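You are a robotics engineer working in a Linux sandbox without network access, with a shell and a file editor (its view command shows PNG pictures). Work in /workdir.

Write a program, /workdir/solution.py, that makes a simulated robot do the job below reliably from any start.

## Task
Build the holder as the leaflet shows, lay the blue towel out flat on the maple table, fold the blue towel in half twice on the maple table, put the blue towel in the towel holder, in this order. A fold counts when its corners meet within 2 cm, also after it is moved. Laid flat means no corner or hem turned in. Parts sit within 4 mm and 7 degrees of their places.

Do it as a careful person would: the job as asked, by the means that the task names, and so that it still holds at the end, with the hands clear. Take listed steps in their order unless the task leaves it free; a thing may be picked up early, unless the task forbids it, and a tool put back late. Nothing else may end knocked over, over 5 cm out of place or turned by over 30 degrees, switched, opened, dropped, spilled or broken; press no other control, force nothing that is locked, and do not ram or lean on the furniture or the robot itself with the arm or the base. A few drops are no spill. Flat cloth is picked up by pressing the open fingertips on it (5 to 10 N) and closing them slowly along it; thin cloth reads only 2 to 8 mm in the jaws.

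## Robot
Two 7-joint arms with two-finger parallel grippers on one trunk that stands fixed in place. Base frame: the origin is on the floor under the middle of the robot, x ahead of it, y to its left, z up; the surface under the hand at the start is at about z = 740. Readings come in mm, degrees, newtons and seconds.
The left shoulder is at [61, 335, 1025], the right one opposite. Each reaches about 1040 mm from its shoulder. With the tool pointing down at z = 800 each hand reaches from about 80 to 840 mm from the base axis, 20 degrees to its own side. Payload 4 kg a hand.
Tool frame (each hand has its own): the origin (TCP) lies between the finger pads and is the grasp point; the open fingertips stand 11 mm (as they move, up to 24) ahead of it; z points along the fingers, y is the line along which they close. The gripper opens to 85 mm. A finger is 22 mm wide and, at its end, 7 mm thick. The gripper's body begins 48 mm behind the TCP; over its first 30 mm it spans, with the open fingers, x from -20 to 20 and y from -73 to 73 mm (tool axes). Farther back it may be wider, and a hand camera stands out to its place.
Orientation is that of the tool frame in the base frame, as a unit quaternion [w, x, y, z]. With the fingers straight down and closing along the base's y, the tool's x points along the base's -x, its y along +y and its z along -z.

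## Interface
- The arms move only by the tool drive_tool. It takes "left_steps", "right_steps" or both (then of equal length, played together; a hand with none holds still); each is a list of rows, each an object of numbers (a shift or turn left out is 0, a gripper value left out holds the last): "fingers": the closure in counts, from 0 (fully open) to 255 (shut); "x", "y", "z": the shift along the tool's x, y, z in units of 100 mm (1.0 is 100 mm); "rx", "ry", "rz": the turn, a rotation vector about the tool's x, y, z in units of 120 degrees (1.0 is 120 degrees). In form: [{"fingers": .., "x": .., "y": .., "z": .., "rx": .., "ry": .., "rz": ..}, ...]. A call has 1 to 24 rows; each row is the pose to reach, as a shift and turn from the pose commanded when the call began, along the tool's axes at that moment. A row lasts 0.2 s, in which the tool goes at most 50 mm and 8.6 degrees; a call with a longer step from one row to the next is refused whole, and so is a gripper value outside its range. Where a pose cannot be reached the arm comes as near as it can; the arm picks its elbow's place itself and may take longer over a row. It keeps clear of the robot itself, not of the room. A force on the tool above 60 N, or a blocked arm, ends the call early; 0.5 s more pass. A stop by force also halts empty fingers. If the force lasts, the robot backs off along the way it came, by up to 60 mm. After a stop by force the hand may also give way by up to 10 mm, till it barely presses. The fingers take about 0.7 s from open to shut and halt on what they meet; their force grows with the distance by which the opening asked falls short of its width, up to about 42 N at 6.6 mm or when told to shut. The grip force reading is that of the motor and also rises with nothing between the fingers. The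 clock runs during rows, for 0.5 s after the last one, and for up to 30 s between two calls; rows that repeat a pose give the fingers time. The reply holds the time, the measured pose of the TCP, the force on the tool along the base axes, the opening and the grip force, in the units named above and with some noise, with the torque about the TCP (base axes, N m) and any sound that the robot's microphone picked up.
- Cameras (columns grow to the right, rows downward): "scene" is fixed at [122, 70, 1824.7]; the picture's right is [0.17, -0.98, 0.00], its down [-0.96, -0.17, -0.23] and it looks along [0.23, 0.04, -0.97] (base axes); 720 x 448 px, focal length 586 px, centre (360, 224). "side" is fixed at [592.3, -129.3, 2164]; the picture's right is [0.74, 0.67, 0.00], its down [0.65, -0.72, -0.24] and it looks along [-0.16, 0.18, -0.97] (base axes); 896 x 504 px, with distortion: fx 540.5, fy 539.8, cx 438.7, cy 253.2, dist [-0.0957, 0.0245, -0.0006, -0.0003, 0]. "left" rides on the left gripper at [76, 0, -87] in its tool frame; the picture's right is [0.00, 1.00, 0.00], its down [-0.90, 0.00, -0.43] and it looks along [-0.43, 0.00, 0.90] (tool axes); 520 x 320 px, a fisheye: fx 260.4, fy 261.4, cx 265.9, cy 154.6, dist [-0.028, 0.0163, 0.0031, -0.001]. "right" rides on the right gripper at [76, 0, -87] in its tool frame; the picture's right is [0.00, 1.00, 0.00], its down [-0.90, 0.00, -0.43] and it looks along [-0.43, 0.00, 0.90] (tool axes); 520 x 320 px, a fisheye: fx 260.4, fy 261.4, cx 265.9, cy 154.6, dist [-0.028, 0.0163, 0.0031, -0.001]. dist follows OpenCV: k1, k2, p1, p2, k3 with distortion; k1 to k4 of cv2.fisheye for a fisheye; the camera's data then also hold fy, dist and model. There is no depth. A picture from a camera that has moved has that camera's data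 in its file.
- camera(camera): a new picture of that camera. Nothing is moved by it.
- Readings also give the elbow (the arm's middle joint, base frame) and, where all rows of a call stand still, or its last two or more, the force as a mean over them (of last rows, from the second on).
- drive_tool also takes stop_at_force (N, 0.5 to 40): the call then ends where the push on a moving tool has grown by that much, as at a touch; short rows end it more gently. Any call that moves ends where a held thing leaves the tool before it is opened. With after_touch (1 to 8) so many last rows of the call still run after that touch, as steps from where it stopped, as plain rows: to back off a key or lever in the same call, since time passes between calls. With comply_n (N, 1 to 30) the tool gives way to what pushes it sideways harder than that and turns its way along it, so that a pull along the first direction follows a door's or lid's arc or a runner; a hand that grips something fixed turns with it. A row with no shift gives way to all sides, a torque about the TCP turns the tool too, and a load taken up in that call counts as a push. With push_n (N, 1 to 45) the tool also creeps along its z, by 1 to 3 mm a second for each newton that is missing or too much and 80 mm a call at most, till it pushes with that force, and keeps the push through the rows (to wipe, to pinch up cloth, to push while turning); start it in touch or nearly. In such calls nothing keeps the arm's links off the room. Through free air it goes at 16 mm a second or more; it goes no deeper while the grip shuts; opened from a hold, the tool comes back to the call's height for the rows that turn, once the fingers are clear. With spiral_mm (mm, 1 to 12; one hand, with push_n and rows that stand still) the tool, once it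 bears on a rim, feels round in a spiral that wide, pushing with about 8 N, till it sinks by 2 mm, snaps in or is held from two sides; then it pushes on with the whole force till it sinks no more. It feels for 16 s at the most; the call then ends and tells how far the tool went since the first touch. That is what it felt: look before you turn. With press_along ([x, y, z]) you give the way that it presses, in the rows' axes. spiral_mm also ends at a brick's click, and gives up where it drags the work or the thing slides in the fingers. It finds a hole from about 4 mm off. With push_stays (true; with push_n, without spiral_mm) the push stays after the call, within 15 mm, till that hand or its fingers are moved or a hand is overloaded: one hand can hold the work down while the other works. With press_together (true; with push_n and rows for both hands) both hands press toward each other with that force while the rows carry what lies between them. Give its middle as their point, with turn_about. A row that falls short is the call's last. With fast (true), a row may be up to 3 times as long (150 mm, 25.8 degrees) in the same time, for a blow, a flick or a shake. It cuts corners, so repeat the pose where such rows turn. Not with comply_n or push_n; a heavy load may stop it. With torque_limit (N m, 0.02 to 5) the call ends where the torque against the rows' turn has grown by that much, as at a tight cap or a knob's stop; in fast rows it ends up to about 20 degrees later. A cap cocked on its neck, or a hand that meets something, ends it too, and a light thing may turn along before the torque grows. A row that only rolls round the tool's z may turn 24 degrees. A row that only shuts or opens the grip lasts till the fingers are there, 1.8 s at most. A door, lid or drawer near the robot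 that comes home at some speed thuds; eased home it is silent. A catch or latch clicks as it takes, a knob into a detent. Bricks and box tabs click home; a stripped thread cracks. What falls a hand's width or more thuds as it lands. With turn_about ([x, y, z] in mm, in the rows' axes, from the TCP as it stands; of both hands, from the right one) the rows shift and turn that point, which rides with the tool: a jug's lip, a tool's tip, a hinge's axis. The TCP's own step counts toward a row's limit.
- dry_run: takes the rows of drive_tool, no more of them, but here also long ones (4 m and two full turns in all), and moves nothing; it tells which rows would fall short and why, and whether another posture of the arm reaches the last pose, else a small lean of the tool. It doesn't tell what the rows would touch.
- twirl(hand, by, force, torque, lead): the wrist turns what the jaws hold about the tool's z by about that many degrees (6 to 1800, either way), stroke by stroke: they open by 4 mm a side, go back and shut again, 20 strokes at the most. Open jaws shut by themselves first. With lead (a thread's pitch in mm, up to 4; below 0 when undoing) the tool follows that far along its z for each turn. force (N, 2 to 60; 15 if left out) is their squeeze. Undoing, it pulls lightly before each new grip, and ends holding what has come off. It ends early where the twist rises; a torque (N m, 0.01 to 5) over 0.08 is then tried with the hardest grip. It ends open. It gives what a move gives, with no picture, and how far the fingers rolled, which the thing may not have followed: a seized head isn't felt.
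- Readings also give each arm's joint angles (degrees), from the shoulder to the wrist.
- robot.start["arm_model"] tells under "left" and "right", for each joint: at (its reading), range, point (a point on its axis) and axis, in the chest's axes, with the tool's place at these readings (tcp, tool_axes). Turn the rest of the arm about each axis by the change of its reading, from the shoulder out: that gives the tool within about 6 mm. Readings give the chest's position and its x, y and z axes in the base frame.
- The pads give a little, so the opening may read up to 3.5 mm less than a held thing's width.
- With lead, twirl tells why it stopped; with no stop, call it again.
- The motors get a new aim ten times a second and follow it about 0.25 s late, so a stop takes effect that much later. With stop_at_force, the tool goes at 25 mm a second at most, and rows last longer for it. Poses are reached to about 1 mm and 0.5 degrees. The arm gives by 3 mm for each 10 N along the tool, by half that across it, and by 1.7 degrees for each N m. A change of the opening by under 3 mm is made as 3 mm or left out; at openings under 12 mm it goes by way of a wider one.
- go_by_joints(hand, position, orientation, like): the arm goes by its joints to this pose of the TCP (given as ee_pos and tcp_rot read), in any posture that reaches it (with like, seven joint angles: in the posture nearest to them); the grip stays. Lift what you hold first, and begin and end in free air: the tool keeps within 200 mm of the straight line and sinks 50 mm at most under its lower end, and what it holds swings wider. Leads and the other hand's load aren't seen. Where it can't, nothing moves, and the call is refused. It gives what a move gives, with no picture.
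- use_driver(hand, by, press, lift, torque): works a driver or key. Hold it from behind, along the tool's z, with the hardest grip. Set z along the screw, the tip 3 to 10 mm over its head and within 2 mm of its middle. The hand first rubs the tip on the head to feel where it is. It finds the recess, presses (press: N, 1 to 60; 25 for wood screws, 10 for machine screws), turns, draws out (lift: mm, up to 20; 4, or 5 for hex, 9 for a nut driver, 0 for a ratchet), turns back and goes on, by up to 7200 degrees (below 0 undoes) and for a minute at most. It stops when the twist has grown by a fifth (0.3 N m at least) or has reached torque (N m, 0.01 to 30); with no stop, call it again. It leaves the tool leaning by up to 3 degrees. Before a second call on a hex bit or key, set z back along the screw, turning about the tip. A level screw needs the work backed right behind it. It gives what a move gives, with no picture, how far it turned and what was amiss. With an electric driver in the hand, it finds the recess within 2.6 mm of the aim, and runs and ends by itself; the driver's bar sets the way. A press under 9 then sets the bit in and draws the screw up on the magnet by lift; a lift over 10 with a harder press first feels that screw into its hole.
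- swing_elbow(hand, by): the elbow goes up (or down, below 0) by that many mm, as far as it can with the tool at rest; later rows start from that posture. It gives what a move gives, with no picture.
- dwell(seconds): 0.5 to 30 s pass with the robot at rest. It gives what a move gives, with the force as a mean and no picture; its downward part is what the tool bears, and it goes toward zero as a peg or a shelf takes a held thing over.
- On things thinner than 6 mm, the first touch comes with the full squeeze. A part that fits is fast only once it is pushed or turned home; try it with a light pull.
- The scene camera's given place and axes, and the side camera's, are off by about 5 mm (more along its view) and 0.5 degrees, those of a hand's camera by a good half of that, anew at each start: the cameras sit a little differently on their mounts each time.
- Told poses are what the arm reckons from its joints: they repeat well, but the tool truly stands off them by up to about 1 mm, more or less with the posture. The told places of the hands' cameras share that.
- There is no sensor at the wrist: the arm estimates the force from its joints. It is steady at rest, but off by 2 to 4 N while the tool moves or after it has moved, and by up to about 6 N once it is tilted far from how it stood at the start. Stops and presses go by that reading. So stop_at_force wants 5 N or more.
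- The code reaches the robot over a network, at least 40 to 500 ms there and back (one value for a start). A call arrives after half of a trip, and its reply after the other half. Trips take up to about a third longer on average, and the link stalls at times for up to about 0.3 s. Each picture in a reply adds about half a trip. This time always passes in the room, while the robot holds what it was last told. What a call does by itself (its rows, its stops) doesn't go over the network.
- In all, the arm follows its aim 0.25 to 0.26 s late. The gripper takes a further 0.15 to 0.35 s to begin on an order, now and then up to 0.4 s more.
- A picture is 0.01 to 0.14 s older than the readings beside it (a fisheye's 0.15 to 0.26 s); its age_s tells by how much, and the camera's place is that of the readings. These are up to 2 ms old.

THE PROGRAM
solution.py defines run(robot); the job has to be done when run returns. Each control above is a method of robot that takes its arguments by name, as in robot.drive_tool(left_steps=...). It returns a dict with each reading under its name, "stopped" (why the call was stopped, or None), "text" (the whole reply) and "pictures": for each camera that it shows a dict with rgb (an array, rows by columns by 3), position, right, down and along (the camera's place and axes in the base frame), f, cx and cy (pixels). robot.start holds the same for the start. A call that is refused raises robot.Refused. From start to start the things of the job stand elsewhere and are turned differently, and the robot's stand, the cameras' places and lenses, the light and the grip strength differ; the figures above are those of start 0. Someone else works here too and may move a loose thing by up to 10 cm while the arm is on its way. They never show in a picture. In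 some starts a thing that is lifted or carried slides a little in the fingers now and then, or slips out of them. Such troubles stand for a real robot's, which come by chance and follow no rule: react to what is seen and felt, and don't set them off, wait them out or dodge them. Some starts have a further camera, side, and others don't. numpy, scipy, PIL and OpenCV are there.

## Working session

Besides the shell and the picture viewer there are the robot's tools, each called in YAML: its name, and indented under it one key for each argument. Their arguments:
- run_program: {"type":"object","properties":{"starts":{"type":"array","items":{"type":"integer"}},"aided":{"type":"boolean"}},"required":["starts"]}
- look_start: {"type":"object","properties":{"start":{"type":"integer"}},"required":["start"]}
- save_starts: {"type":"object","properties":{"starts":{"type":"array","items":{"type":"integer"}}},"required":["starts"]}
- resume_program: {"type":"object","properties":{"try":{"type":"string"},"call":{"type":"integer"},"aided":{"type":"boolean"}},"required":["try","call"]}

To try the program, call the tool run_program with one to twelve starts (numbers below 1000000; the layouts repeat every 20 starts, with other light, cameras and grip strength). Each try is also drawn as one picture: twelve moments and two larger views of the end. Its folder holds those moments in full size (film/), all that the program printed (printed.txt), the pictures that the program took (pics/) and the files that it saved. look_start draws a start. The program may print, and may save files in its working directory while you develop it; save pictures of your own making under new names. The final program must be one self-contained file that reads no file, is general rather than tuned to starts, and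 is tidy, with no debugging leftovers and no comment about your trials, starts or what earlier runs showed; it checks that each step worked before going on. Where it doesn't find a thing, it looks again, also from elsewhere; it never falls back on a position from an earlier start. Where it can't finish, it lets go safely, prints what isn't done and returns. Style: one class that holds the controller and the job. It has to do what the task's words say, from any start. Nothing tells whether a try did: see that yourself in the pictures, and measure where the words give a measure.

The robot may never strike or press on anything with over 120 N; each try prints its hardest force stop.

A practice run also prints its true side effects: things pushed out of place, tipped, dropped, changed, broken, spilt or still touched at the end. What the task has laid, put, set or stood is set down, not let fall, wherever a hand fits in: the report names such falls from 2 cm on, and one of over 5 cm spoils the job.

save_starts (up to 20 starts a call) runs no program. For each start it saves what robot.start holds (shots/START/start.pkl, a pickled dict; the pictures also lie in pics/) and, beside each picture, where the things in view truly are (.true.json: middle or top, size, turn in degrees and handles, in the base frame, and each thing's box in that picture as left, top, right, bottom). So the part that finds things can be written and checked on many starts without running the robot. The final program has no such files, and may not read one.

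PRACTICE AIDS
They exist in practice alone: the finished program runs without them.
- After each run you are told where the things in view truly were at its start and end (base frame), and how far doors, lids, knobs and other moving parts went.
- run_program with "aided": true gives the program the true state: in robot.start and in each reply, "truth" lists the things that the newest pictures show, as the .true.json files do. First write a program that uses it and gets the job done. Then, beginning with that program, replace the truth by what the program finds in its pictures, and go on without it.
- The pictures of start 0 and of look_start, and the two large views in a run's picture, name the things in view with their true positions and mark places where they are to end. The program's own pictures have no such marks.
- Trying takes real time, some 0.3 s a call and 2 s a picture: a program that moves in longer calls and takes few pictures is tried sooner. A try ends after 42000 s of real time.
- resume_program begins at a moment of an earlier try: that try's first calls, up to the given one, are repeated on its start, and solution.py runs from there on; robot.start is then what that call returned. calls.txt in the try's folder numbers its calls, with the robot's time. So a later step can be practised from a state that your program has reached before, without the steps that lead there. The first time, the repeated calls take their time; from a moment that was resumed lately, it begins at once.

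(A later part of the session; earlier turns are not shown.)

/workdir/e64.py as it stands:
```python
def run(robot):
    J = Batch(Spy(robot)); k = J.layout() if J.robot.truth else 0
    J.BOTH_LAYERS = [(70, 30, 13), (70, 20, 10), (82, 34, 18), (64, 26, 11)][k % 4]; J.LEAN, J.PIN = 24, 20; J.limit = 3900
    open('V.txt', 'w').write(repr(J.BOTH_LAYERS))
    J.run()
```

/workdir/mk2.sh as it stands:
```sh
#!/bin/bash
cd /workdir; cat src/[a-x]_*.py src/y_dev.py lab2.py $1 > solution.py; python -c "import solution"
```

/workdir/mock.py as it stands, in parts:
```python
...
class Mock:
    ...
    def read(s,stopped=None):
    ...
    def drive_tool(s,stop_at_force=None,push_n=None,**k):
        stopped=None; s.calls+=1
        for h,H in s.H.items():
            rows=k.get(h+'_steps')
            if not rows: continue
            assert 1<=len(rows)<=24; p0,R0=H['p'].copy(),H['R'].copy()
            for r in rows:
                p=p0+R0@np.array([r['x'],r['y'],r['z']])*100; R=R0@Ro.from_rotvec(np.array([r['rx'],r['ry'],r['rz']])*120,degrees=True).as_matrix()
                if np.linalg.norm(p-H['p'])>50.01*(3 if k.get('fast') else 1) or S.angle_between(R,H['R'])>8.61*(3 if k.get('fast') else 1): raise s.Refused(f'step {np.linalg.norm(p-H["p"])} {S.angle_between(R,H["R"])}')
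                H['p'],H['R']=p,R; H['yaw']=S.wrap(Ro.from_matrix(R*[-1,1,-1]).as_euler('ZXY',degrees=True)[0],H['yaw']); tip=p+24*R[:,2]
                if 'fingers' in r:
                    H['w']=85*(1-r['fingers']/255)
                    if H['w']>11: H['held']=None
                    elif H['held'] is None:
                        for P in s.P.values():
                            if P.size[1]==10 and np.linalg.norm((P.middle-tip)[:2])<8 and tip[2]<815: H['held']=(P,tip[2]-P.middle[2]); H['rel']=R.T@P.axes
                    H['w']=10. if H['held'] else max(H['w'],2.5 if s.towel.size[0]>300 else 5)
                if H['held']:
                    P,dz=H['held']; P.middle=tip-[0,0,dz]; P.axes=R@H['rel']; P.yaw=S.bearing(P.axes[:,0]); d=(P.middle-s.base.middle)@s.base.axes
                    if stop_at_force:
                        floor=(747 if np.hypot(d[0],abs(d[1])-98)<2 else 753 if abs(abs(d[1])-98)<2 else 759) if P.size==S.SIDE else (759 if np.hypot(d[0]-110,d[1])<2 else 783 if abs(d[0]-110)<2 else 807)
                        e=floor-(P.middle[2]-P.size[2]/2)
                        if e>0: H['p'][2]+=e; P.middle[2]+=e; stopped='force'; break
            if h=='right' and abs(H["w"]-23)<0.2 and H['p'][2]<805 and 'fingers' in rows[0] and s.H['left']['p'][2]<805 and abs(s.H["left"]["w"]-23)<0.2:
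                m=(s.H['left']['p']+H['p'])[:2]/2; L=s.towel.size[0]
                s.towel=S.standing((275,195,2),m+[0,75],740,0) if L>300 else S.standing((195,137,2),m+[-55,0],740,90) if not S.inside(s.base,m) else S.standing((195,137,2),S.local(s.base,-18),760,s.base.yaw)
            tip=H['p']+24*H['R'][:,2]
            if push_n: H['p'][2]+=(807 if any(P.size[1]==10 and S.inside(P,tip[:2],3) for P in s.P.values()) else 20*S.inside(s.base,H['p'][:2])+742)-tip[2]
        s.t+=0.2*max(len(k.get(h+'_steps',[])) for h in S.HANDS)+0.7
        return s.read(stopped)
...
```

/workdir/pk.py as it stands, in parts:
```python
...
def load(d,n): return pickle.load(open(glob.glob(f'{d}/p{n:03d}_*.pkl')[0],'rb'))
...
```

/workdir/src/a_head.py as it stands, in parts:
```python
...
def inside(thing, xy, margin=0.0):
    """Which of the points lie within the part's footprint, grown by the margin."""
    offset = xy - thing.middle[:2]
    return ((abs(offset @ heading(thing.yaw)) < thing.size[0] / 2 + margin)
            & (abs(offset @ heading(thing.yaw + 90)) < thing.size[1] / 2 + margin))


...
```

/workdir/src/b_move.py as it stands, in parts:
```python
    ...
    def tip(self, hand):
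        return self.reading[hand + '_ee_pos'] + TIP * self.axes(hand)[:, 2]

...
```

```bash
cd /workdir; cat src/e_towel.py
```

```text
    # ------------------------------------------------------------------ handling the towel

    def towel_view(self, hand, y):
        xy = (470, y + 110) if hand == 'left' else (385, y - 110)
        return self.vantage(hand, xy, 1170, -180, 0, 14)

    def see_towel(self):
        """Look for the towel with both hands, beside the holder first, and note how much table is free for it."""
        holder = max(local(self.base, a * BASE[0] / 2, BASE[1] / 2)[1] for a in (-1, 1))
        apart = max(0, 300 - (self.at['left'] - self.at['right'])[1]) / 2
        for aside in (0, apart) if apart else ():
            self.go({hand: self.at[hand] + pose([0, side * aside, max(0, CLEAR - self.at[hand][2])], 0)
                     for hand, side in HANDS.items()})
        for y in holder + np.array([230, 30, 400]):
            for hand in sorted(HANDS, key=lambda hand: HANDS[hand] * (self.at[hand][1] - y)):
                self.travel({hand: self.towel_view(hand, y)}, widths={hand: OPEN}, hold=1)
            towel = self.towel_in([self.look(hand) for hand in HANDS])
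            if towel:
                board = cv2.erode(towel.other.astype(np.uint8), np.ones((5, 5))) > 0
                board &= (abs(GRID[..., 0] - 400) < 160) & (GRID[..., 1] > holder + 300)
                limit = GRID[board][:, 1].min(initial=self.lane[1] if self.lane else holder + 500)
                self.lane = holder, max(limit, holder + 430)
                return towel
        raise RuntimeError('the towel was not found')

    def footing(self, hand, xy, yaw, splay=0.0, z=TABLE):
        """The pose in which both fingertips touch down here, the wrist leaning to its own side or as its reach demands."""
        splay *= -HANDS[hand] * np.sin(np.radians(yaw))
        aims = [pose([*xy, z + 11 * abs(np.sin(np.radians(pitch)))], yaw, pitch)
                for pitch in sorted(range(-40, 41, 2), key=lambda pitch: abs(pitch - splay))]
        return next((aim for aim in aims if REACH[0] + 3 < self.posture(hand, aim)[1] < REACH[1] - 3), aims[0])

    def stroke(self, outward, start, end, push):
        """Shut or open the fingers along the cloth while they press on it; only the outward one moves, if there is one."""
        self.press(outward, push)
        rows = int(abs(end - start) / 4)
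        widths = np.interp(np.arange(1, rows + 4), [0, rows], [start, end])
        paths = {hand: [self.at[hand] + pose((drawn_back(width) - drawn_back(start)) * self.axes(hand)[:, 2]
                                             + np.append(way, abs(self.axes(hand)[2, 1])) * (width - start) / 2, 0)
                        for width in widths] for hand, way in outward.items()}
        if not self.play(paths, dict.fromkeys(outward, widths), push_n=push):
            self.grip(outward, end)

    def touch(self, aims, width):
        """Set the fingertips down at this opening, or the lower one if the hand leans along their closing line."""
        aims = {hand: aim + pose([0, 0, (width / 2 + 7) * abs(frame(*aim[3:])[2, 1])], 0) for hand, aim in aims.items()}
        self.travel({hand: aim + pose([0, 0, 45], 0) for hand, aim in aims.items()}, widths=dict.fromkeys(aims, width))
        self.go({hand: aim + pose(drawn_back(width) * frame(*aim[3:])[:, 2], 0) for hand, aim in aims.items()},
                step=8, stop_at_force=9)

    def pinch(self, aims, outward=None, width=PINCH, pause=0, rise=0, least=(1, 1)):
        """Pinch up a ridge of cloth with each hand; if one reads thinner than least, all are smoothed out again.

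        With pause, the fingers stop at that opening and rise off the table, so that an inner layer stays in the ridge.
        """
        outward = {hand: outward[hand] if outward else (0, 0) for hand in aims}
        self.touch(aims, width)
        self.cn('touch')
        self.stroke(outward, width, pause, 9 if pause else 7)
        low = {hand: self.at[hand] + pose([0, 0, 2], 0) for hand in aims}
        if pause:
            self.cn('tent')
            self.shift(aims, [0, 0, rise])
            widths = np.arange(pause - 5, -16, -5.0)
            self.play({hand: [self.at[hand] + pose((drawn_back(max(width, 0)) - drawn_back(pause)) * self.axes(hand)[:, 2], 0)
                              for width in widths] for hand in aims}, dict.fromkeys(aims, widths))
        self.shift(aims, [0, 0, 4], hold=2)
        self.cn('closed')
        if any(self.width(hand) < bulk for hand, bulk in zip(aims, least)):
            self.go(low)
            self.stroke(outward, 0, min(width + 16, OPEN), 5)
            raise InterruptedError(self.tip(next(iter(aims)))[:2])
        self.held.update(dict.fromkeys(aims, 1.0))
        self.shift(aims, [0, 0, 36], step=10)
        self.cn('lifted')

    def lay(self, ends, toward, drop, brush, start=1.0, low=22, taut=False):
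        """Bring the hanging towel down along a curve on which its lower hem trails over the table."""
        def curve(u, above=0):
            high = start * (1 - u)
            back = drop * high + brush * (0.2 * high + 0.8 * high ** 3) if taut else (drop + brush) * high ** 1.6
            return {hand: end + pose([*(-back * toward), drop * high + low * u + above], 0)
                    for hand, end in ends.items()}
        if start == 1:
            self.carry(curve(0, 25), step=22, ease=True, hold=3)
        self.go(curve(0), step=16)
        self.trace(curve, step=20, ease=True)

    def wipe(self, ends):
        """Let the hanging towel down in front of the table and draw it over the edge, which opens its lower hem."""
        for x, z, pitch in ((-10, 260, 28), (-20, 120, 30), (55, 120, 20), (135, 120, 0)):
            self.go({hand: pose([EDGE + x, end[1], TABLE + z], end[3], pitch) for hand, end in ends.items()},
                    step=20 if x < 0 else 14, ease=x < 0)

    def unpinch(self, ends, outward, width):
        """Set the pinched ridge down inward, so that the flap beyond it lies outward, and smooth it out."""
        self.held = {}
        self.go({hand: end + pose([*(-15 * outward[hand]), 3], 0) for hand, end in ends.items()}, step=6)
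        self.stroke({hand: 1.5 * way for hand, way in outward.items()}, 0, width, 4)
        self.shift(ends, [0, 0, 70], step=20)

    def corner_grip(self, hand, end, line, place):
        """The pose for pinching a hem's end, and the yaw that turns the hem onto the line at its new place."""
        xy = end.xy + INSET * end.into + (PINCH / 2 + 9 if end.score > 0.6 else 15) * end.along
        turn = wrap(bearing(-HANDS[hand] * line) - bearing(end.along))
        easy = (self.easy_yaw(hand, place) + self.easy_yaw(hand, xy) + turn) / 2
        yaw = wrap(bearing(line) + 90, easy, 180)
        return self.footing(hand, xy, yaw - turn), yaw

    def clearest_hem(self, towel, folded, rng):
        """The length of the hem to lift the towel by, and its end for each hand."""
        choices = []
        for length, shown, *pair in hems(towel):
            ends = dict(zip(HANDS, sorted(pair, key=lambda end: end.xy @ [0.7, -1])))
            merit = sum(end.score for end in pair) + min(shown / length, 1) + rng.normal(0, 0.03)
            merit += 0.4 * (length == TOWEL[0] and pair[0].into[0] < -0.5 and pair[1].score > 0.6)      # allows a wipe
            merit += 0.8 * (folded and length == TOWEL[1] and pair[0].into[1] < -0.5)       # a fold's open end
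            merit -= 1.2 * (towel.share > 0.9 and pair[0].into @ self.lifted > 0.7)         # has just been tried
            merit -= 1.0 * (np.linalg.norm(pair[0].xy - pair[1].xy) < 160)                  # too short for two hands
            merit -= 2.0 * any(np.linalg.norm(end.xy - self.shoulder[hand][:2]) > 860 or end.xy[0] < EDGE + 5
                               for hand, end in ends.items())
            choices.append((merit, length, ends))
        return max(choices, key=lambda choice: choice[0])[1:]

    def toss(self, hand, aim, style=ONE_LAYER):
        """Lift the towel by one pinch and let it down on the free table."""
        self.use(hand)
        self.pinch({hand: aim}, None, *style)
        self.shift([hand], [0, 0, 370], step=20)
        self.cn('hung')
        for x, up, step in ((470, 400, 30), (350, 20, 20)):
            xy = x, self.lane[0] + 190
            self.go({hand: self.footing(hand, xy, wrap(aim[3], self.easy_yaw(hand, xy), 180), 0, TABLE + up)}, step=step, ease=True)
        self.let_go(hand, 30)

    def spread(self, length, ends, style):
        """Lift the towel by the ends of a hem, stretch that and lay the towel down; by one end if two hands do not fit."""
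        self.say(f'{length} ' + ' '.join(f'{c.xy} {c.score:.2f} a{bearing(c.along):.0f} i{bearing(c.into):.0f}' for c in ends.values()), [])
        line = np.array([0, 1] if length == TOWEL[0] else [-1, 0])
        toward = np.rint(heading(bearing(line) + wrap(bearing(ends['right'].into) - bearing(ends['right'].along)) + 180))
        drop, gap = sum(TOWEL) - length - INSET, length - 92
        middle = np.array([400, np.mean(self.lane)])
        place = middle + toward * 0.45 * drop
        grips = {hand: self.corner_grip(hand, end, line, place + HANDS[hand] * line * gap / 2) for hand, end in ends.items()}
        outward = {hand: -end.along for hand, end in ends.items()}
        first, second = sorted(HANDS, key=lambda hand: -ends[hand].score)
        apart = np.linalg.norm((grips['left'][0] - grips['right'][0])[:2])
        if apart < 112:
            aim = grips[first][0]
            hand = 'left' if aim[1] > 20 else 'right'
            return self.toss(hand, self.footing(hand, aim[:2], wrap(aim[3], self.easy_yaw(hand, aim), 180)), style)
        if apart < 200:
            self.use(first)
            self.pinch({first: grips[first][0]}, None, *style)
            outward[second] = 0, 0
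        self.pinch({hand: grips[hand][0] for hand in HANDS if hand not in self.held}, outward, *style)

        def held(xy, gap, up=0):
            return {hand: self.footing(hand, xy + side * line * gap / 2, grips[hand][1], 16) + pose([0, 0, up], 0)
                    for hand, side in HANDS.items()}
        self.carry(held(middle, min(gap, np.linalg.norm((self.at['left'] - self.at['right'])[:2])), drop + 25), step=25, ease=True)
        if not self.go(held(middle, gap, drop + 25), step=5, stop_at_force=6):
            gap = (self.at['left'] - self.at['right'])[:2] @ line - 4
        self.say(f'gap {gap:.0f}')
        self.raise_elbow('left')
        aims = held(place, gap)
        if toward[0] > 0:
            self.wipe(aims)
        self.lay(aims, toward, drop, 50, 0.47 if toward[0] > 0 else 1)
        self.unpinch(aims, {hand: side * line for hand, side in HANDS.items()}, style[0] + 6)

    def open_out(self, towel, attempt):
        """Make one move toward a flat towel; of one that an earlier move has left folded, take only the top layer."""
        folded = attempt > 0 and towel.share < 0.62
        length, ends = self.clearest_hem(towel, folded, np.random.default_rng(attempt))
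        self.spread(length, ends, TOP_LAYER if folded else ONE_LAYER)
        self.lifted = ends['left'].into * (towel.share > 0.62)

    def crease_down(self, ends, toward, drop, brush, sweep=0):
        """Lay the towel down by its crease, let go, and sweep the crease over or draw the fingers off it."""
        self.lay(ends, toward, drop, brush, low=9, taut=True)
        self.cn('low')
        self.grip(HANDS, 23)
        if sweep:
            self.shift(HANDS, [0, 0, 10], step=10)
            self.shift(HANDS, [*(sweep * toward), 10], step=10)
        self.go({hand: self.at[hand] + pose(-45 * self.axes(hand)[:, 2], 0) for hand in HANDS}, step=12)
        self.go({hand: pose(self.at[hand][:3] + [0, 0, 60], *self.at[hand][3:5]) for hand in HANDS})
        self.cn('free')

    def fold_once(self, towel):
        """Pinch the line across the flat towel's middle at both its ends, lift it and lay the towel down doubled."""
        a, b, c, d = towel.corners
        grips, middle, turn = crease_grips(towel, (a + d) / 2, (b + c) / 2, (13.5, 13.5), (-180, 0), 0)
        # Pinching askew takes out the shear with which the towel lies, so that its halves hang in line.
        askew = np.clip(2 * (np.linalg.norm(b - d) - np.linalg.norm(a - c)), -12, 12)
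        self.say(f'askew {askew:.0f}', [])
        self.pinch({hand: aim + pose([0, 0, 0], askew) for hand, aim in placed(grips, middle + [0, 1], turn).items()})
        drop = (TOWEL[0] - PINCH) / 2
        self.go(placed(grips, middle, turn, drop + 45), step=20)
        self.cn('hung')
        self.crease_down(placed(grips, np.array([410, self.lane[0] + 125]), 0, 0, -30), heading(-90), drop + 15, 55)

    def fold_again(self, towel):
        """Fold the doubled towel in the same way, across the first fold."""
        a, b, c, d = towel.corners
        right, left = (striped_middle(towel, (near + far) / 2, unit(far - near)) for near, far in ((a, b), (d, c)))
        self.say(f'centre {right} {left} outline {(a + b) / 2} {(c + d) / 2}', [])
        grips, middle, turn = crease_grips(towel, right, left, (16, 15), (-180, -360), 6)
        self.pinch(placed(grips, middle, turn), None, *self.BOTH_LAYERS, (2.95, 2.0))
        self.shift(HANDS, [0, 0, 115], step=20)
        self.cn('hung')
        self.lay_packet(grips, middle[1])

    def lay_packet(self, grips, y):
        self.crease_down(placed(grips, np.array([435, y]), 90, 0, -20), heading(0), 138, 35)

    def lift_packet(self, towel):
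        """Pin the packet just inside its crease, push the crease up against that finger with the other, and lift it."""
        a, b, c, d = towel.corners
        grips, middle, turn = crease_grips(towel, b + 30 * unit(a - b), c + 30 * unit(d - c), (18, 17), (-360, -360), 6)
        outward, slant = heading(turn - 90), np.cos(np.radians(self.LEAN))
        self.pinch(placed(grips, middle + (30 - self.PIN + slant * PINCH / 2) * outward, turn, 0, -self.LEAN),
                   dict.fromkeys(HANDS, slant * outward), least=(2.95, 2.95))
        self.go(placed(grips, middle, turn, 165), step=20)
        self.cn('hung')
        return grips

    def stow(self, towel):
        """Lay the packet into the holder over the left wall. If the holder is not seen, put it back and give False."""
        grips = self.lift_packet(towel)
        self.shift(HANDS, [0, 0, 45])
        self.carry(placed(grips, local(self.base, -18, 140), self.base.yaw + 180, 220), step=22, ease=True, hold=1)
        if not self.see_base([self.look('right')]):
            self.lay_packet(grips, towel.middle[1])
            self.find_base('right')
            return False
        self.say(f'base again {self.base.middle} {self.base.yaw:.1f}')
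        self.cn('over')
        ends = placed(grips, local(self.base, -18, -46), self.base.yaw + 180, BASE[2])
        self.crease_down(ends, heading(self.base.yaw - 90), 140, 45, 25)
        return True

    def lies_in_holder(self):
        """Whether the towel shows from above as a neat packet within the holder."""
        self.use('right')
        views = []
        for along in (-50, 20):
            self.travel({'right': self.vantage('right', local(self.base, along), 1120, self.base.yaw - 180, 0, 14)},
                        widths={'right': OPEN}, hold=1)
            views.append(self.look('right'))
        towel = self.towel_in(views, TABLE + BASE[2] + 6)
        self.begin('5', towel)
        return towel and measures(towel, PACKET[::-1], 9) and inside(self.base, towel.outline, 5).all()

    def fetch(self, towel):
        """Lift the towel off the holder by one pinch and let it down on the free table."""
        room = cv2.distanceTransform(towel.cloth, cv2.DIST_L2, 3)
        for name in self.seated:
            room[inside(self.slat_place(name), GRID, 35)] = 0
        xy = GRID[np.unravel_index(room.argmax(), room.shape)]
        yaw = wrap(self.base.yaw + 90, self.easy_yaw('right', xy), 180)
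        self.toss('right', self.footing('right', xy, yaw, 0, TABLE + BASE[2] * inside(self.base, xy, 20)))

    def pack_towel(self):
        """Flatten the towel, fold it twice and stow it, going on from how it is seen to lie after each move."""
        moves = misses = slack = 0          # moves counts the folds and the re-layings of the packet
        for attempt in range(24):
            towel = self.see_towel()
            before, moves = moves if misses < 3 else 0, 0
            try:
                if inside(self.base, towel.outline, -15).any():
                    self.begin('F', towel)
                    self.fetch(towel)
                elif measures(towel, FLAT, 11 + slack):
                    self.begin('1', towel)
                    self.fold_once(towel)
                    moves, slack = 1, 0
                elif before == 1 and measures(towel, HALF, 17):
                    self.begin('2', towel)
                    self.fold_again(towel)
                    moves = 2
                elif before > 1 and measures(towel, PACKET, 5.5 if before == 2 else 7):
                    self.begin('4', towel)
                    if self.stow(towel) and self.lies_in_holder():
                        return
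                    moves = before
                elif before in (2, 3) and measures(towel, PACKET, 14):
                    self.begin('3', towel)
                    self.lay_packet(self.lift_packet(towel), towel.middle[1])
                    moves = before + 1
                else:
                    self.begin('O', towel)
                    slack = min(slack + 2 * measures(towel, FLAT, 20), 6)
                    self.open_out(towel, attempt)
                misses = 0
            except InterruptedError:
                self.say('SLIPPED')
                moves, misses = before, misses % 3 + 1
                self.set_down()
        raise RuntimeError('the towel did not come to lie right')

    # ------------------------------------------------------------------ the job

    def run(self):
        """Do the steps in their order; if one cannot be finished, let go and tell what is left."""
        steps = [('build the holder', self.build_holder), ('lay out, fold and stow the towel', self.pack_towel)]
        try:
            while steps:
                steps[0][1]()
                steps.pop(0)
        except (RuntimeError, InterruptedError, self.robot.Refused) as trouble:
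            with suppress(RuntimeError, InterruptedError, self.robot.Refused):
                self.set_down()
            print(f'Not done: {"; ".join(name for name, _ in steps)} ({trouble}).')
```

```bash
cd /workdir; sed -n 292,322p src/a_head.py; cat src/c_see.py src/y_dev.py lab2.py nd.py; ls runs | tail -5; ls runs | grep ^078
```

```text
        for end in ends:
            runs = (towel.outline - end.xy) @ end.along - 0.6 * abs((towel.outline - end.xy) @ end.into)
            xy = towel.outline[runs.argmax()]
            back = unit(end.xy - xy)
            tip = SimpleNamespace(xy=xy, score=0.4, along=back, into=heading(wrap(bearing(back) + 90, bearing(end.into), 180)))
            yield length, runs.max(), end, next(
                (other for other in ends if other.score > 0.6 and np.linalg.norm(other.xy - xy) < 25
                 and other.along @ tip.along > 0.8 and other.into @ tip.into > 0.7), tip)


def four_sides(points):
    """The corners of four straight sides along an outline, anticlockwise from near right, and how far it strays."""
    corners = cv2.boxPoints(cv2.minAreaRect(points.astype(np.float32))).astype(float)
    for _ in range(2):
        lines = []
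        for a, b in zip(corners, np.roll(corners, -1, 0)):
            across = unit([a[1] - b[1], b[0] - a[0]])
            along, off = (points - a) @ (b - a) / np.sum((b - a) ** 2), (points - a) @ across
            side = (abs(along - 0.5) < 0.44) & (abs(off) < 25)
            slope, start = np.polyfit(along[side], off[side], 1) if side.sum() > 10 else (0, 0)
            lines.append(np.cross([*(a + start * across), 1], [*(b + (start + slope) * across), 1]))
        meetings = np.cross(np.roll(lines, 1, 0), lines)
        corners = meetings[:, :2] / meetings[:, 2:]
    strays = [abs(cv2.pointPolygonTest(shape.astype(np.float32), tuple(map(float, point)), True))
              for shape, others in ((corners, points), (points, corners)) for point in others]
    return np.array(sorted(corners, key=lambda corner: bearing(corner - corners.mean(0)))), max(strays)


def measures(towel, size, stray):
    """Whether the towel lies as an oblong of this size, from which its outline strays by no more than this."""
    return towel.stray < stray and np.all(abs(towel.sides - [*size, *size]) < stray + 3)

    # ------------------------------------------------------------------ seeing

    def look(self, hand):
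        return self.develop(hand, self.robot.camera(camera=hand)['pictures'][hand], self.width(hand))

    def develop(self, hand, picture, width=OPEN):
        """Turn a hand camera's picture into a view with maps of the materials in it."""
        rgb = picture['rgb'].astype(np.float32)
        view = SimpleNamespace(
            hand=hand, told=np.array(picture['position'], float),
            told_axes=np.array([picture['right'], picture['down'], picture['along']], float).T,
            focal=np.array([picture['f'], picture['fy']]), centre=np.array([picture['cx'], picture['cy']]),
            dist=np.array(picture['dist'], float), grey=cv2.GaussianBlur(rgb.mean(2), (0, 0), 0.7))
        self.aim(view)
        x, y = np.meshgrid(*((np.arange(n) - c) / f for n, c, f in zip(rgb.shape[1::-1], view.centre, view.focal)))
        angle = radius = np.hypot(x, y) + 1e-9
        for _ in range(3):
            angle = radius / np.polyval([*view.dist[::-1], 1], angle ** 2)
        view.rays = np.dstack([x * np.sin(angle) / radius, y * np.sin(angle) / radius, np.cos(angle)])
        if width > OPEN - 5:
            fingers = (y > 0.56) | ((y > 0.12) & (abs(x) > 0.30) & (abs(x) < 0.28 + 1.7 * y))
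        else:
            fingers = (abs(x) < 0.1) | ((y > 0.07) & (abs(x) < 0.23)) | (y > 0.27)
        view.free = (~fingers & (radius < 0.97)).astype(np.float32)
        view.free[[0, 1, -2, -1]] = 0
        red, green, blue = np.moveaxis(np.log(cv2.GaussianBlur(rgb, (0, 0), 0.8) + 4), -1, 0)
        warm, cool = red - green, blue - green
        table = (overhead(view, view.free, TABLE) > 0.99) & (abs(GRID[..., 0] - 390) < 170)
        light, peak, *tones = (overhead(view, image, TABLE)[table]
                               for image in (green, cv2.dilate(rgb.max(2), np.ones((3, 3))), warm, cool))
        maple = (light > np.percentile(light, 80) - 0.35) & (peak < 252) & (tones[1] < -0.15)
        if maple.sum() > self.tint[hand][0]:
            self.tint[hand] = maple.sum(), *(np.median(tone[maple]) for tone in tones)
        warm, cool = warm - self.tint[hand][1], cool - self.tint[hand][2]
        redness = warm + 0.45 * cool        # shadows leave this as it is
        level = np.percentile(view.grey[view.free > 0], 75)
        lit = np.clip((view.grey / level - 0.12) / 0.15, 0, 1)
        view.walnut = np.clip((redness - 0.075) / 0.04, -1, 1) * lit * view.free
        slope = np.hypot(np.hypot(*np.gradient(np.log(view.grey + 0.1 * level))),
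                         np.hypot(*np.gradient(np.clip(redness, -0.02, 0.17))) * 5 * lit)
        view.ridge = (slope / np.hypot(cv2.dilate(slope, np.ones((5, 5))), 0.05)) ** 2 * view.free
        view.blueness = cool - warm         # 0 on the table, 0.4 on white and over 1 on the towel's blue
        return view

    def aim(self, view):
        """Place the view's camera by what is known of its mount."""
        shift, turn = self.mount[view.hand][:3], self.mount[view.hand][3:]
        view.place = view.told + view.told_axes @ shift
        view.axes = view.told_axes @ Rotation.from_rotvec(turn, degrees=True).as_matrix()

    def edges(self, view, thing, others, span):
        """The part's visible outline points, their normals, and how many pixels off the edge is found."""
        points, normals = outline(thing, view.place)
        step = normals * np.linalg.norm(points - view.place, axis=1, keepdims=True) / view.focal[0]
        offsets = np.arange(-span - 1, span + 1.1, 0.5)
        probes = points[:, None] + offsets[:, None] * step[:, None]
        keep = sample(view, view.free, probes).min(1) > 0.99
        for other in others:
            keep &= ~hits(other, view.place, points + 3 * step) & ~hits(other, view.place, points)
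        profile = sample(view, view.grey, probes)
        rise = (profile[:, 2:] - profile[:, :-2]) / (profile.mean(1, keepdims=True) + 15)
        peak = np.argmax((rise * np.exp(-(offsets[1:-1] / span) ** 2 / 2))[:, 1:-1], 1) + 1
        before, top, after = (rise[np.arange(len(rise)), peak + k] for k in (-1, 0, 1))
        found = offsets[peak + 1] + 0.25 * np.clip((after - before) / np.maximum(2 * top - before - after, 1e-6), -2, 2)
        return points[keep], normals[keep], found[keep], np.clip(top[keep] / 0.12, 0, 1) ** 2

    def fit(self, thing, views, others=(), calibrate=False, spans=(9, 6, 4, 3, 2.5, 2.5)):
        """Move the part, and if asked the camera's mount, onto the edges seen. Gives the share that fits."""
        hand, share = views[0].hand, 0.0
        spread = np.array([30, 30, 10, 1, 3, 3, 3, 0.3, 0.3, 0.3])      # part, edge blur, camera shift and turn
        spread[3:] *= 1 if calibrate else 1e-3
        for span in spans:
            rows, found, weights = [], [], []
            for view in views:
                points, normals, offsets, strength = self.edges(view, thing, others, span)
                rays = points - view.place
                gain = normals * view.focal[0] / np.linalg.norm(rays, axis=1, keepdims=True)
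                rows.append(np.column_stack([
                    gain[:, :2], np.radians(np.cross(points - thing.middle, gain)[:, 2]), np.ones(len(gain)),
                    -gain @ view.axes, -np.radians(np.cross(rays, gain)) @ view.axes]))
                found.append(offsets)
                weights.append(strength)
            rows, found, weights = np.vstack(rows), np.concatenate(found), np.concatenate(weights)
            if len(found) < 20:
                return 0.0
            prior = np.concatenate([np.zeros(4), -self.mount[hand] * calibrate])
            error = found
            for width in (span, span / 2, span / 4, span / 4):
                weighted = rows.T * weights / (1 + (error / width) ** 2)
                change = np.linalg.solve(weighted @ rows + np.diag(spread ** -2.0),
                                         weighted @ found + prior * spread ** -2.0)
                error = found - rows @ change
            vars(thing).update(vars(standing(BASE, thing.middle[:2] + change[:2], TABLE, thing.yaw + change[2])))
            if calibrate:
                self.mount[hand] = self.mount[hand] + change[4:]
                for view in views:
                    self.aim(view)
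            share = float(np.mean((abs(error) < 1.2) & (weights > 0.1)))
        return share

    def see_slats(self, views):
        """The loose slats that show in the views."""
        grooves = [standing(GROOVE, local(self.base, 0, side * GROOVE_OFFSET), TABLE + BASE[2] - GROOVE[2], self.base.yaw)
                   for side in (-1, 1)]
        table = standing((600, 1110, 0), (420, self.base.middle[1] + 305), TABLE, 0)
        known = [self.slat_place(name) for name in self.seated]
        sizes, found = [SIDE, SIDE, CROSS][len(known):], []
        while sizes:
            for view in views:
                rays = view.rays @ view.axes.T
                ground = view.place[:2] + rays[..., :2] * (TABLE - view.place[2]) / np.minimum(rays[..., 2:], -0.01)
                on_base, *others = (hits(thing, view.place, view.place + rays)
                                    for thing in (self.base, *grooves, *known, *found))
                new = view.free * inside(table, ground) * ~np.any(others, 0)
                plain = sum(cv2.erode(new * region, np.ones((5, 5))) for region in (on_base, ~on_base))
                maps = np.dstack([np.where(on_base, 0.5, view.walnut) * new, (view.ridge - 0.3) * plain])
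                view.unexplained = cv2.GaussianBlur(maps.astype(np.float32), (0, 0), 0.6)
            score, slat = best_slat(sizes, views)
            self.say(slat and f'  see{len(views)} {score:.2f} {slat.size[0]} {slat.middle} {slat.yaw:.0f} up{slat.axes[:, 2] * 10}' or 'none', [])
            if score < 0.3:
                break
            slat.score = score
            found.append(slat)
            sizes.remove(slat.size)
        return found

    def towel_in(self, views, z=TABLE + 2):
        """The towel's outline and top views of what all views agree on at this height; None if it does not show."""
        tones = [np.where(overhead(view, view.free, z) > 0.99, overhead(view, view.blueness, z), np.nan) for view in views]
        low, high = (np.nan_to_num(extreme.reduce(tones)) for extreme in (np.fmin, np.fmax))
        pale = np.clip((low - 0.2) / 0.1, 0, 1)
        near = cv2.dilate((high > 0.8).astype(np.uint8), disc(23))
        _, labels = cv2.connectedComponents(near * (pale > 0.5))
        areas = np.bincount(labels[high > 0.8], minlength=2)[1:]
        if areas.max() * CELL ** 2 < 5000:
            return None
        cloth = (labels == areas.argmax() + 1) & (low > 0.35 * cv2.dilate(low, disc(5)))
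        cloth = cv2.morphologyEx(cloth.astype(np.uint8), cv2.MORPH_CLOSE, disc(9))
        shape = max(cv2.findContours(cloth, cv2.RETR_EXTERNAL, cv2.CHAIN_APPROX_NONE)[0], key=len)
        outline = GRID[shape[:, 0, 1], shape[:, 0, 0]]
        corners, stray = four_sides(outline)
        return SimpleNamespace(
            blue=np.clip((low - 0.55) / 0.3, 0, 1), white=pale * np.clip((1 - high) / 0.3, 0, 1), cloth=cloth,
            other=(pale > 0.5) & (near == 0), outline=outline, corners=corners, stray=stray, middle=GRID[cloth > 0].mean(0),
            sides=np.linalg.norm(corners - np.roll(corners, -1, 0), axis=1), share=cloth.sum() * CELL ** 2 / np.prod(TOWEL))


import pickle, time, sys
np.set_printoptions(precision=1, suppress=True, linewidth=200)
class Spy:
    def __init__(s, robot):
        s.r = robot; s.Refused = robot.Refused; s.start = robot.start; s.n = 0; s.calls = 0; s.truth = robot.start.get('truth'); s.T = time.time(); s.last = None
        if 'left_ee_pos' not in s.start or 'chest position' not in s.start: s.start = s.dwell(seconds=0.5)
    def camera(s, camera):
        r = s.r.camera(camera=camera); s.n += 1; s.calls += 1; c = dict(r['pictures'][camera])
        if 'truth' in r: c['truth'] = s.truth = r['truth']
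        c['reading'] = s.last and {k: v for k, v in s.last.items() if k not in ('pictures', 'text', 'arm_model', 'truth')}
        pickle.dump(c, open(f'p{s.n:03d}_{camera}_{sys._getframe(2).f_code.co_name.replace("_", "")}.pkl', 'wb')); return r
    def __getattr__(s, name):
        def f(**k):
            r = getattr(s.r, name)(**k); s.calls += 1
            if 'left_ee_pos' in r: s.last = r
            with open('log.txt', 'a') as o: o.write(f"#{s.calls} {sys._getframe(1).f_code.co_name} { {a: b for a, b in k.items() if 'steps' not in a} } {r['text']}\n")
            return r
        return f
class Dev(TowelJob):
    def say(s, tag, hs=HANDS):
        r = s.reading
        with open('say.txt', 'a') as o: print(tag, f"#{s.robot.calls} t{r['clock']:.0f}({time.time()-s.robot.T:.0f})", (r['stopped'] or '')[:7], *[f"{h[0]}: {s.tip(h)} F{r[h+'_contact_force']} w{r[h+'_grip_width']}" for h in hs], file=o)
    inject = 0; rng = None
    def play(s, paths, widths=None, **k):
        h = next(iter(paths))
        if s.inject and h in s.held and s.held[h] > 2 and not k and not widths and len(paths[h]) > 4:
            s.rng = s.rng or np.random.default_rng(int(s.robot.start['left_ee_pos'][0] * 1000 + s.robot.start['pictures']['left']['f'] * 100))
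            if s.rng.random() < 0.3:
                s.inject -= 1; i = int(s.rng.integers(2, len(paths[h]))); w = s.held.pop(h) + 6
                TowelJob.play(s, {h: paths[h][:i + 1]}, {h: [0] * (i - 1) + [w + 12] * 2}); s.say('INJECT', [h]); s.held = {}
                raise InterruptedError(s.tip(h)[:2])
        return TowelJob.play(s, paths, widths, **k)
    def true(s, name, cam=None):
        if cam: s.robot.camera(cam)
        return [t for t in s.robot.truth if t['name'] == name]
    def layout(s):
        B = s.true('slat board')[0]['centre']
        L = [(360,461),(397,461),(392,469),(395,462),(367,467),(367,461),(390,461),(380,465),(380,415),(371,460),(369,470),(405,469),(380,468),(364,569),(359,466),(409,411),(384,466),(372,567),(396,462),(385,520)]
        return int(np.argmin(np.linalg.norm(np.array(L) - B[:2], axis=1)))
    def towel_in(s, views, *a):
        t = TowelJob.towel_in(s, views, *a); T = s.true('blue towel') if s.robot.truth else []
        m = f'SEE p{s.robot.n} ' + (f'stray {t.stray:.0f} sides {t.sides.round()} mid {t.middle.round()}' if t else 'none')
        if T:
            C = np.array(T[0]['own_corners']); d = lambda i, j: round(float(np.linalg.norm(C[i] - C[j])))
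            m += f" | open {T[0]['lies_open']} top {T[0]['top_z']:.0f} L {d(0,3)} {d(1,2)} S {d(0,1)} {d(2,3)} D {d(0,2)} {d(1,3)} {(C - [0,0,740]).astype(int).tolist()}".replace(', ', ',')
        s.say(m, []); return t
    def cn(s, tag='', cam='scene'):
        r = s.robot.r.camera(camera=cam); T = [t for t in r['truth'] if t['name'] == 'blue towel']
        if not T: s.say(tag + ' unseen', []); return None
        C = np.array(T[0]['own_corners']); d = lambda i, j: round(float(np.linalg.norm(C[i] - C[j])))
        s.say(f"{tag} open {T[0]['lies_open']} top {T[0]['top_z']:.0f} L {d(0,3)} {d(1,2)} S {d(0,1)} {d(2,3)} D {d(0,2)} {d(1,3)} {(C - [0,0,740]).astype(int).tolist()}".replace(', ', ','), []); return C
    def load(s, mounts):
        s.mount = {h: np.array(m) for h, m in mounts.items()}; s.calibrated = set(HANDS); s.robot.truth = s.robot.r.camera(camera='scene')['truth']
        B = [t for t in s.true('towel holder') if 'centre' in t][0]; s.base = standing(BASE, B['centre'][:2], TABLE, B['yaw'] + 90)
class Batch(Dev):
    ims = []; stage = ''; limit = 3300; assemble = True
    def note(s, tag, extra='', T=None):
        if not s.robot.truth: return
        T = [t for t in (T or s.robot.r.camera(camera='scene')['truth']) if t['name'] == 'blue towel']
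        with open('note.txt', 'a') as o: print(repr((tag, s.robot.calls, T[0]['own_corners'] if T else None, [s.width(h) for h in HANDS], T[0]['top_z'] if T else 0, extra)), file=o)
    def pic(s, tag, hand='left'): s.robot.camera(hand); s.note('pic', (tag, s.robot.n), s.robot.truth)
    def cn(s, tag):
        if s.stage in '234' and tag in ('closed', 'hung', 'low') or s.stage + tag in ('4over', '4free', '2tent'): s.note(s.stage + tag)
        if s.stage == '2' and tag in ('tent', 'lifted') or s.stage in '34' and tag == 'closed': s.pic(s.stage + tag)
    def begin(s, stage, t):
        s.stage = stage
        s.note('at' + stage, t and (round(t.stray), t.sides.round().tolist()), s.robot.truth); s.say('BEGIN ' + stage, [])
        if time.time() - s.robot.T > s.limit and stage not in '45': raise RuntimeError('time')
    def find_slat(s, *a):
        if time.time() - s.robot.T > s.limit: raise RuntimeError('slow assembly')
        return Dev.find_slat(s, *a)
    def build_holder(s):
        if s.assemble: Dev.build_holder(s); s.say('BUILT', [])
        else: [s.calibrate(hand) for hand in ('right', 'left')]
        open('mount.txt', 'w').write(repr({h: m.tolist() for h, m in s.mount.items()}))
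import sys,glob,numpy as np
run=int(sys.argv[1]); only=sys.argv[2:]
f=lambda v:','.join(str(int(round(x))) for x in v)
for d in sorted(glob.glob(f'runs/{run:03d}_start*')):
    if only and d[-3:] not in only: continue
    try: N=[eval(l) for l in open(d+'/note.txt')]
    except FileNotFoundError: print(d[-3:],'no notes'); continue
    o=[d[-3:]+' '+open(d+'/V.txt').read().replace("'",'').replace(' ','')]
    for tag,calls,c,w,top,ex in N:
        if tag in('closed','hung','low') or tag[1:] in ('low','over'): continue
        if c is None: o.append(tag+'?'); continue
        c=np.array(c); M=max(np.linalg.norm(a-b) for a in c for b in c); d0=c-c[0]
        if tag in('pic','pre'): continue
        if tag=='var': o.append(str(ex).replace(' ','')); continue
        ex=f' {ex[0]}|{f(ex[1])}' if ex else ''
        if tag=='at1': o.append(f'\n  at1#{calls} D{np.linalg.norm(c[0]-c[2])-np.linalg.norm(c[1]-c[3]):.0f}{ex.split("|")[0]}')
        elif tag=='at2': o.append(f'at2 {f((c[3]-c[0])[:2])}/{f((c[2]-c[1])[:2])}{ex}')
        elif tag[1:]=='closed': o.append(f'w{w[0]}/{w[1]}')
        elif tag[1:]=='hung': o.append(f'h[{f(d0[1:,2])}]')
        elif M<70: o.append(f'\n   {tag}#{calls} M{M:.0f} c1:{f(d0[1,:2])} c2:{f(d0[2,:2])} c3:{f(d0[3,:2])} t{top-740:.0f}{ex}')
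        else: o.append(f'{tag}#{calls}{ex.split("|")[0]}')
    print(*o)
084_start349
084_start350
084_start351
085_start341
086_start341
078_start280
078_start281
078_start282
078_start283
078_start284
078_start285
078_start286
078_start287
078_start288
078_start289
078_start290
078_start291
```

```bash
cd /workdir; ls runs/078_start280 | head -20; python - <<'E'
import pickle,glob
for d in sorted(glob.glob('runs/078_start28*'))[:6]:
    fs=sorted(glob.glob(d+'/p*_*look*.pkl')+glob.glob(d+'/p*.pkl'))
    last={}
    for f in fs:
        c=pickle.load(open(f,'rb'))
        for t in c.get('truth',[]):
            if 'slat' in t['name'] and 'centre' in t: last[(t['name'],round(t['centre'][1]/50))]=(t.get('centre'),t.get('top_z'),t.get('size'))
    print(d); 
    for k,v in last.items(): print('  ',k,v)
E
grep -n "807" mock.py | cut -c1-80
```

```text
V.txt
calls.txt
film
film.png
log.txt
mount.txt
note.txt
p001_right_findbase.pkl
p002_right_findbase.pkl
p003_right_calibrate.pkl
p004_right_calibrate.pkl
p005_right_calibrate.pkl
p006_right_calibrate.pkl
p007_left_findbase.pkl
p008_left_calibrate.pkl
p009_left_calibrate.pkl
p010_left_calibrate.pkl
p011_left_calibrate.pkl
p012_left_findslat.pkl
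p013_left_inspect.pkl
runs/078_start280
   ('side slat', 10) ([363.0, 501.0, 782.0], None, [10.0, 260.0, 60.0])
   ('side slat', 9) ([360.0, 462.0, 782.0], None, [10.0, 260.0, 60.0])
   ('cross slat', 8) ([357.0, 422.0, 786.0], None, [10.0, 236.0, 68.0])
   ('slat board', 9) ([360.0, 463.0, 754.0], None, [140.0, 290.0, 28.0])
   ('side slat', -1) ([404.0, -68.0, 865.0], None, [10.0, 260.0, 60.0])
   ('side slat', -3) ([377.0, -160.0, 789.0], None, [10.0, 260.0, 60.0])
   ('side slat', -6) ([410.0, -306.0, 777.0], None, [10.0, 260.0, 60.0])
   ('side slat', -2) ([369.0, -114.0, 777.0], None, [10.0, 260.0, 60.0])
   ('cross slat', -1) ([405.0, -70.0, 881.0], None, [10.0, 236.0, 68.0])
   ('cross slat', -4) ([497.0, -187.0, 793.0], None, [10.0, 236.0, 68.0])
runs/078_start281
   ('side slat', 10) ([402.0, 501.0, 782.0], None, [10.0, 260.0, 60.0])
   ('side slat', 9) ([397.0, 461.0, 782.0], None, [10.0, 260.0, 60.0])
   ('cross slat', 8) ([392.0, 422.0, 786.0], None, [10.0, 236.0, 68.0])
   ('slat board', 9) ([397.0, 462.0, 754.0], None, [140.0, 290.0, 28.0])
   ('side slat', -2) ([433.0, -120.0, 777.0], None, [10.0, 260.0, 60.0])
   ('side slat', -3) ([418.0, -164.0, 789.0], None, [10.0, 260.0, 60.0])
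   ('side slat', -6) ([375.0, -307.0, 777.0], None, [10.0, 260.0, 60.0])
   ('cross slat', -2) ([487.0, -97.0, 870.0], None, [10.0, 236.0, 68.0])
   ('cross slat', -5) ([509.0, -246.0, 793.0], None, [10.0, 236.0, 68.0])
runs/078_start282
   ('side slat', 10) ([383.0, 508.0, 782.0], None, [10.0, 260.0, 60.0])
   ('side slat', 9) ([392.0, 469.0, 782.0], None, [10.0, 260.0, 60.0])
   ('cross slat', 9) ([401.0, 432.0, 786.0], None, [10.0, 236.0, 68.0])
   ('slat board', 9) ([392.0, 472.0, 754.0], None, [140.0, 290.0, 28.0])
   ('side slat', -2) ([391.0, -113.0, 777.0], None, [10.0, 260.0, 60.0])
   ('side slat', -3) ([381.0, -155.0, 789.0], None, [10.0, 260.0, 60.0])
   ('side slat', -6) ([357.0, -306.0, 777.0], None, [10.0, 260.0, 60.0])
   ('cross slat', -2) ([440.0, -78.0, 879.0], None, [10.0, 236.0, 68.0])
   ('cross slat', -5) ([482.0, -229.0, 793.0], None, [10.0, 236.0, 68.0])
runs/078_start283
   ('side slat', 10) ([395.0, 502.0, 782.0], None, [10.0, 260.0, 60.0])
   ('side slat', 9) ([395.0, 462.0, 782.0], None, [10.0, 260.0, 60.0])
   ('cross slat', 8) ([396.0, 422.0, 786.0], None, [10.0, 236.0, 68.0])
   ('slat board', 9) ([395.0, 464.0, 754.0], None, [140.0, 290.0, 28.0])
   ('side slat', -2) ([463.0, -102.0, 873.0], None, [10.0, 260.0, 60.0])
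   ('side slat', -3) ([409.0, -129.0, 777.0], None, [10.0, 260.0, 60.0])
   ('side slat', -6) ([356.0, -318.0, 777.0], None, [10.0, 260.0, 60.0])
   ('cross slat', -2) ([460.0, -103.0, 877.0], None, [10.0, 236.0, 68.0])
   ('cross slat', -5) ([488.0, -255.0, 793.0], None, [10.0, 236.0, 68.0])
runs/078_start284
   ('side slat', 10) ([366.0, 507.0, 782.0], None, [10.0, 260.0, 60.0])
   ('side slat', 9) ([367.0, 467.0, 782.0], None, [10.0, 260.0, 60.0])
   ('cross slat', 9) ([369.0, 426.0, 786.0], None, [10.0, 236.0, 68.0])
   ('slat board', 9) ([367.0, 466.0, 754.0], None, [140.0, 290.0, 28.0])
   ('side slat', -2) ([378.0, -85.0, 861.0], None, [10.0, 260.0, 60.0])
   ('side slat', -4) ([377.0, -181.0, 789.0], None, [10.0, 260.0, 60.0])
   ('side slat', -6) ([442.0, -312.0, 777.0], None, [10.0, 260.0, 60.0])
   ('side slat', -3) ([356.0, -136.0, 777.0], None, [10.0, 260.0, 60.0])
   ('cross slat', -2) ([382.0, -86.0, 878.0], None, [10.0, 236.0, 68.0])
   ('cross slat', -4) ([499.0, -177.0, 793.0], None, [10.0, 236.0, 68.0])
runs/078_start285
   ('side slat', 10) ([369.0, 501.0, 782.0], None, [10.0, 260.0, 60.0])
   ('side slat', 9) ([367.0, 462.0, 782.0], None, [10.0, 260.0, 60.0])
   ('cross slat', 8) ([364.0, 422.0, 786.0], None, [10.0, 236.0, 68.0])
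   ('slat board', 9) ([367.0, 462.0, 754.0], None, [140.0, 290.0, 28.0])
   ('side slat', -2) ([352.0, -117.0, 777.0], None, [10.0, 260.0, 60.0])
   ('side slat', -4) ([363.0, -176.0, 789.0], None, [10.0, 260.0, 60.0])
   ('side slat', -6) ([409.0, -305.0, 777.0], None, [10.0, 260.0, 60.0])
   ('side slat', -3) ([363.0, -126.0, 777.0], None, [10.0, 260.0, 60.0])
   ('cross slat', -2) ([396.0, -76.0, 867.0], None, [10.0, 236.0, 68.0])
   ('cross slat', -1) ([384.0, -68.0, 879.0], None, [10.0, 236.0, 68.0])
   ('cross slat', -4) ([486.0, -180.0, 793.0], None, [10.0, 236.0, 68.0])
55:                        floor=(747 if np.hypot(d[0],abs(d[1])-98)<2 else 753 
62:            if push_n: H['p'][2]+=(807 if any(P.size[1]==10 and S.inside(P,ti
```

```bash
cd /workdir; python - <<'E'
s=open('mock.py').read()
a="(807 if any(P.size[1]==10 and S.inside(P,tip[:2],3) for P in s.P.values()) else 20*S.inside(s.base,H['p'][:2])+742)"
b="max([P.middle[2]+P.size[2]/2 for P in s.P.values() if P.size[1]==10 and S.inside(P,tip[:2],3)]+[20*S.inside(s.base,H['p'][:2])+742])"
assert a in s
open('mock.py','w').write(s.replace(a,b))
E
./mk2.sh e64.py; rm -f /tmp/mock/say.txt; time timeout 500 python mock.py 4; grep -n "BEGIN\|top \|SLIP\|BUILT" /tmp/mock/say.txt | cut -c1-150 | head -40
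```

```text
4 t 355 calls 171 pics 47
10:top right 0.0 #61 t100(11)  r: [ 383.4 -342.6  807. ] F[0, 0, 0] w2.5
11:top right 0.0 #65 t107(11)  r: [ 500.3 -285.7  807. ] F[0, 0, 0] w2.5
19:top left 0.0 #94 t154(15)  l: [ 297.6 -166.4  807. ] F[0, 0, 0] w2.5
20:top left 0.0 #98 t161(15)  l: [ 414.4 -109.4  807. ] F[0, 0, 0] w2.5
27:top cross -1.9 #128 t214(17)  l: [ 526.4 -236.5  827. ] F[0, 0, 0] w2.5
28:top cross 0.0 #132 t220(17)  l: [ 469.4 -119.6  827. ] F[0, 0, 0] w2.5
29:BUILT #133 t221(17) 
30:SEE p28 stray 2 sides [273. 391. 273. 390.] mid [390. 136.] | open 0.27 top 750 L 0 0 S 0 0 D 0 0 [[0,0,-740],[0,0,-740],[0,0,-740],[0,0,-740]] #13
31:BEGIN 1 #138 t229(18) 
33:SEE p30 stray 2 sides [274. 193. 272. 193.] mid [410. 125.] | open 0.27 top 750 L 0 0 S 0 0 D 0 0 [[0,0,-740],[0,0,-740],[0,0,-740],[0,0,-740]] #15
34:BEGIN 2 #158 t270(19) 
36:SEE p34 stray 2 sides [132. 193. 135. 192.] mid [388. 124.] | open 0.27 top 750 L 0 0 S 0 0 D 0 0 [[0,0,-740],[0,0,-740],[0,0,-740],[0,0,-740]] #18
37:BEGIN 4 #182 t310(20) 
39:SEE p38 stray 2 sides [193. 135. 193. 136.] mid [ 383. -234.] | open 0.27 top 750 L 0 0 S 0 0 D 0 0 [[0,0,-740],[0,0,-740],[0,0,-740],[0,0,-740]] #
40:BEGIN 5 #209 t355(21) 
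real	0m21.381s
user	0m23.397s
sys	0m1.535s
```

```bash
cd /workdir; rm -f /tmp/mock/say.txt; time timeout 550 python mock.py 13 8 17 12 14 15 16 18 19 0 1 2 3; grep "top " /tmp/mock/say.txt | grep -v SEE | cut -c1-16 | sort | uniq -c
```

```text
13 t 363 calls 176 pics 51
8 t 295 calls 144 pics 58 Not done: build the holder; lay out, fold and stow the towel (a slat was not found).
17 t 362 calls 176 pics 51
12 t 356 calls 172 pics 48
14 t 357 calls 172 pics 48
15 t 471 calls 230 pics 79
16 t 357 calls 172 pics 48
18 t 361 calls 173 pics 48
19 t 356 calls 172 pics 48
0 t 356 calls 172 pics 48
1 t 448 calls 219 pics 68
2 t 358 calls 172 pics 48
3 t 447 calls 217 pics 65
      1 top cross -0.8 #
      1 top cross -1.1 #
      1 top cross -1.5 #
      1 top cross -1.9 #
      1 top cross -2.3 #
      2 top cross -2.7 #
      1 top cross -3.0 #
      1 top cross -3.8 #
      1 top cross -4.1 #
      1 top cross -4.8 #
      1 top cross -5.2 #
     13 top cross 0.0 #1
      3 top cross 0.0 #2
     15 top left 0.0 #10
     11 top left 0.0 #96
      4 top right -0.4 #
      1 top right -0.8 #
      1 top right -1.1 #
     20 top right 0.0 #6
real	5m8.871s
user	5m56.023s
sys	0m5.311s
```

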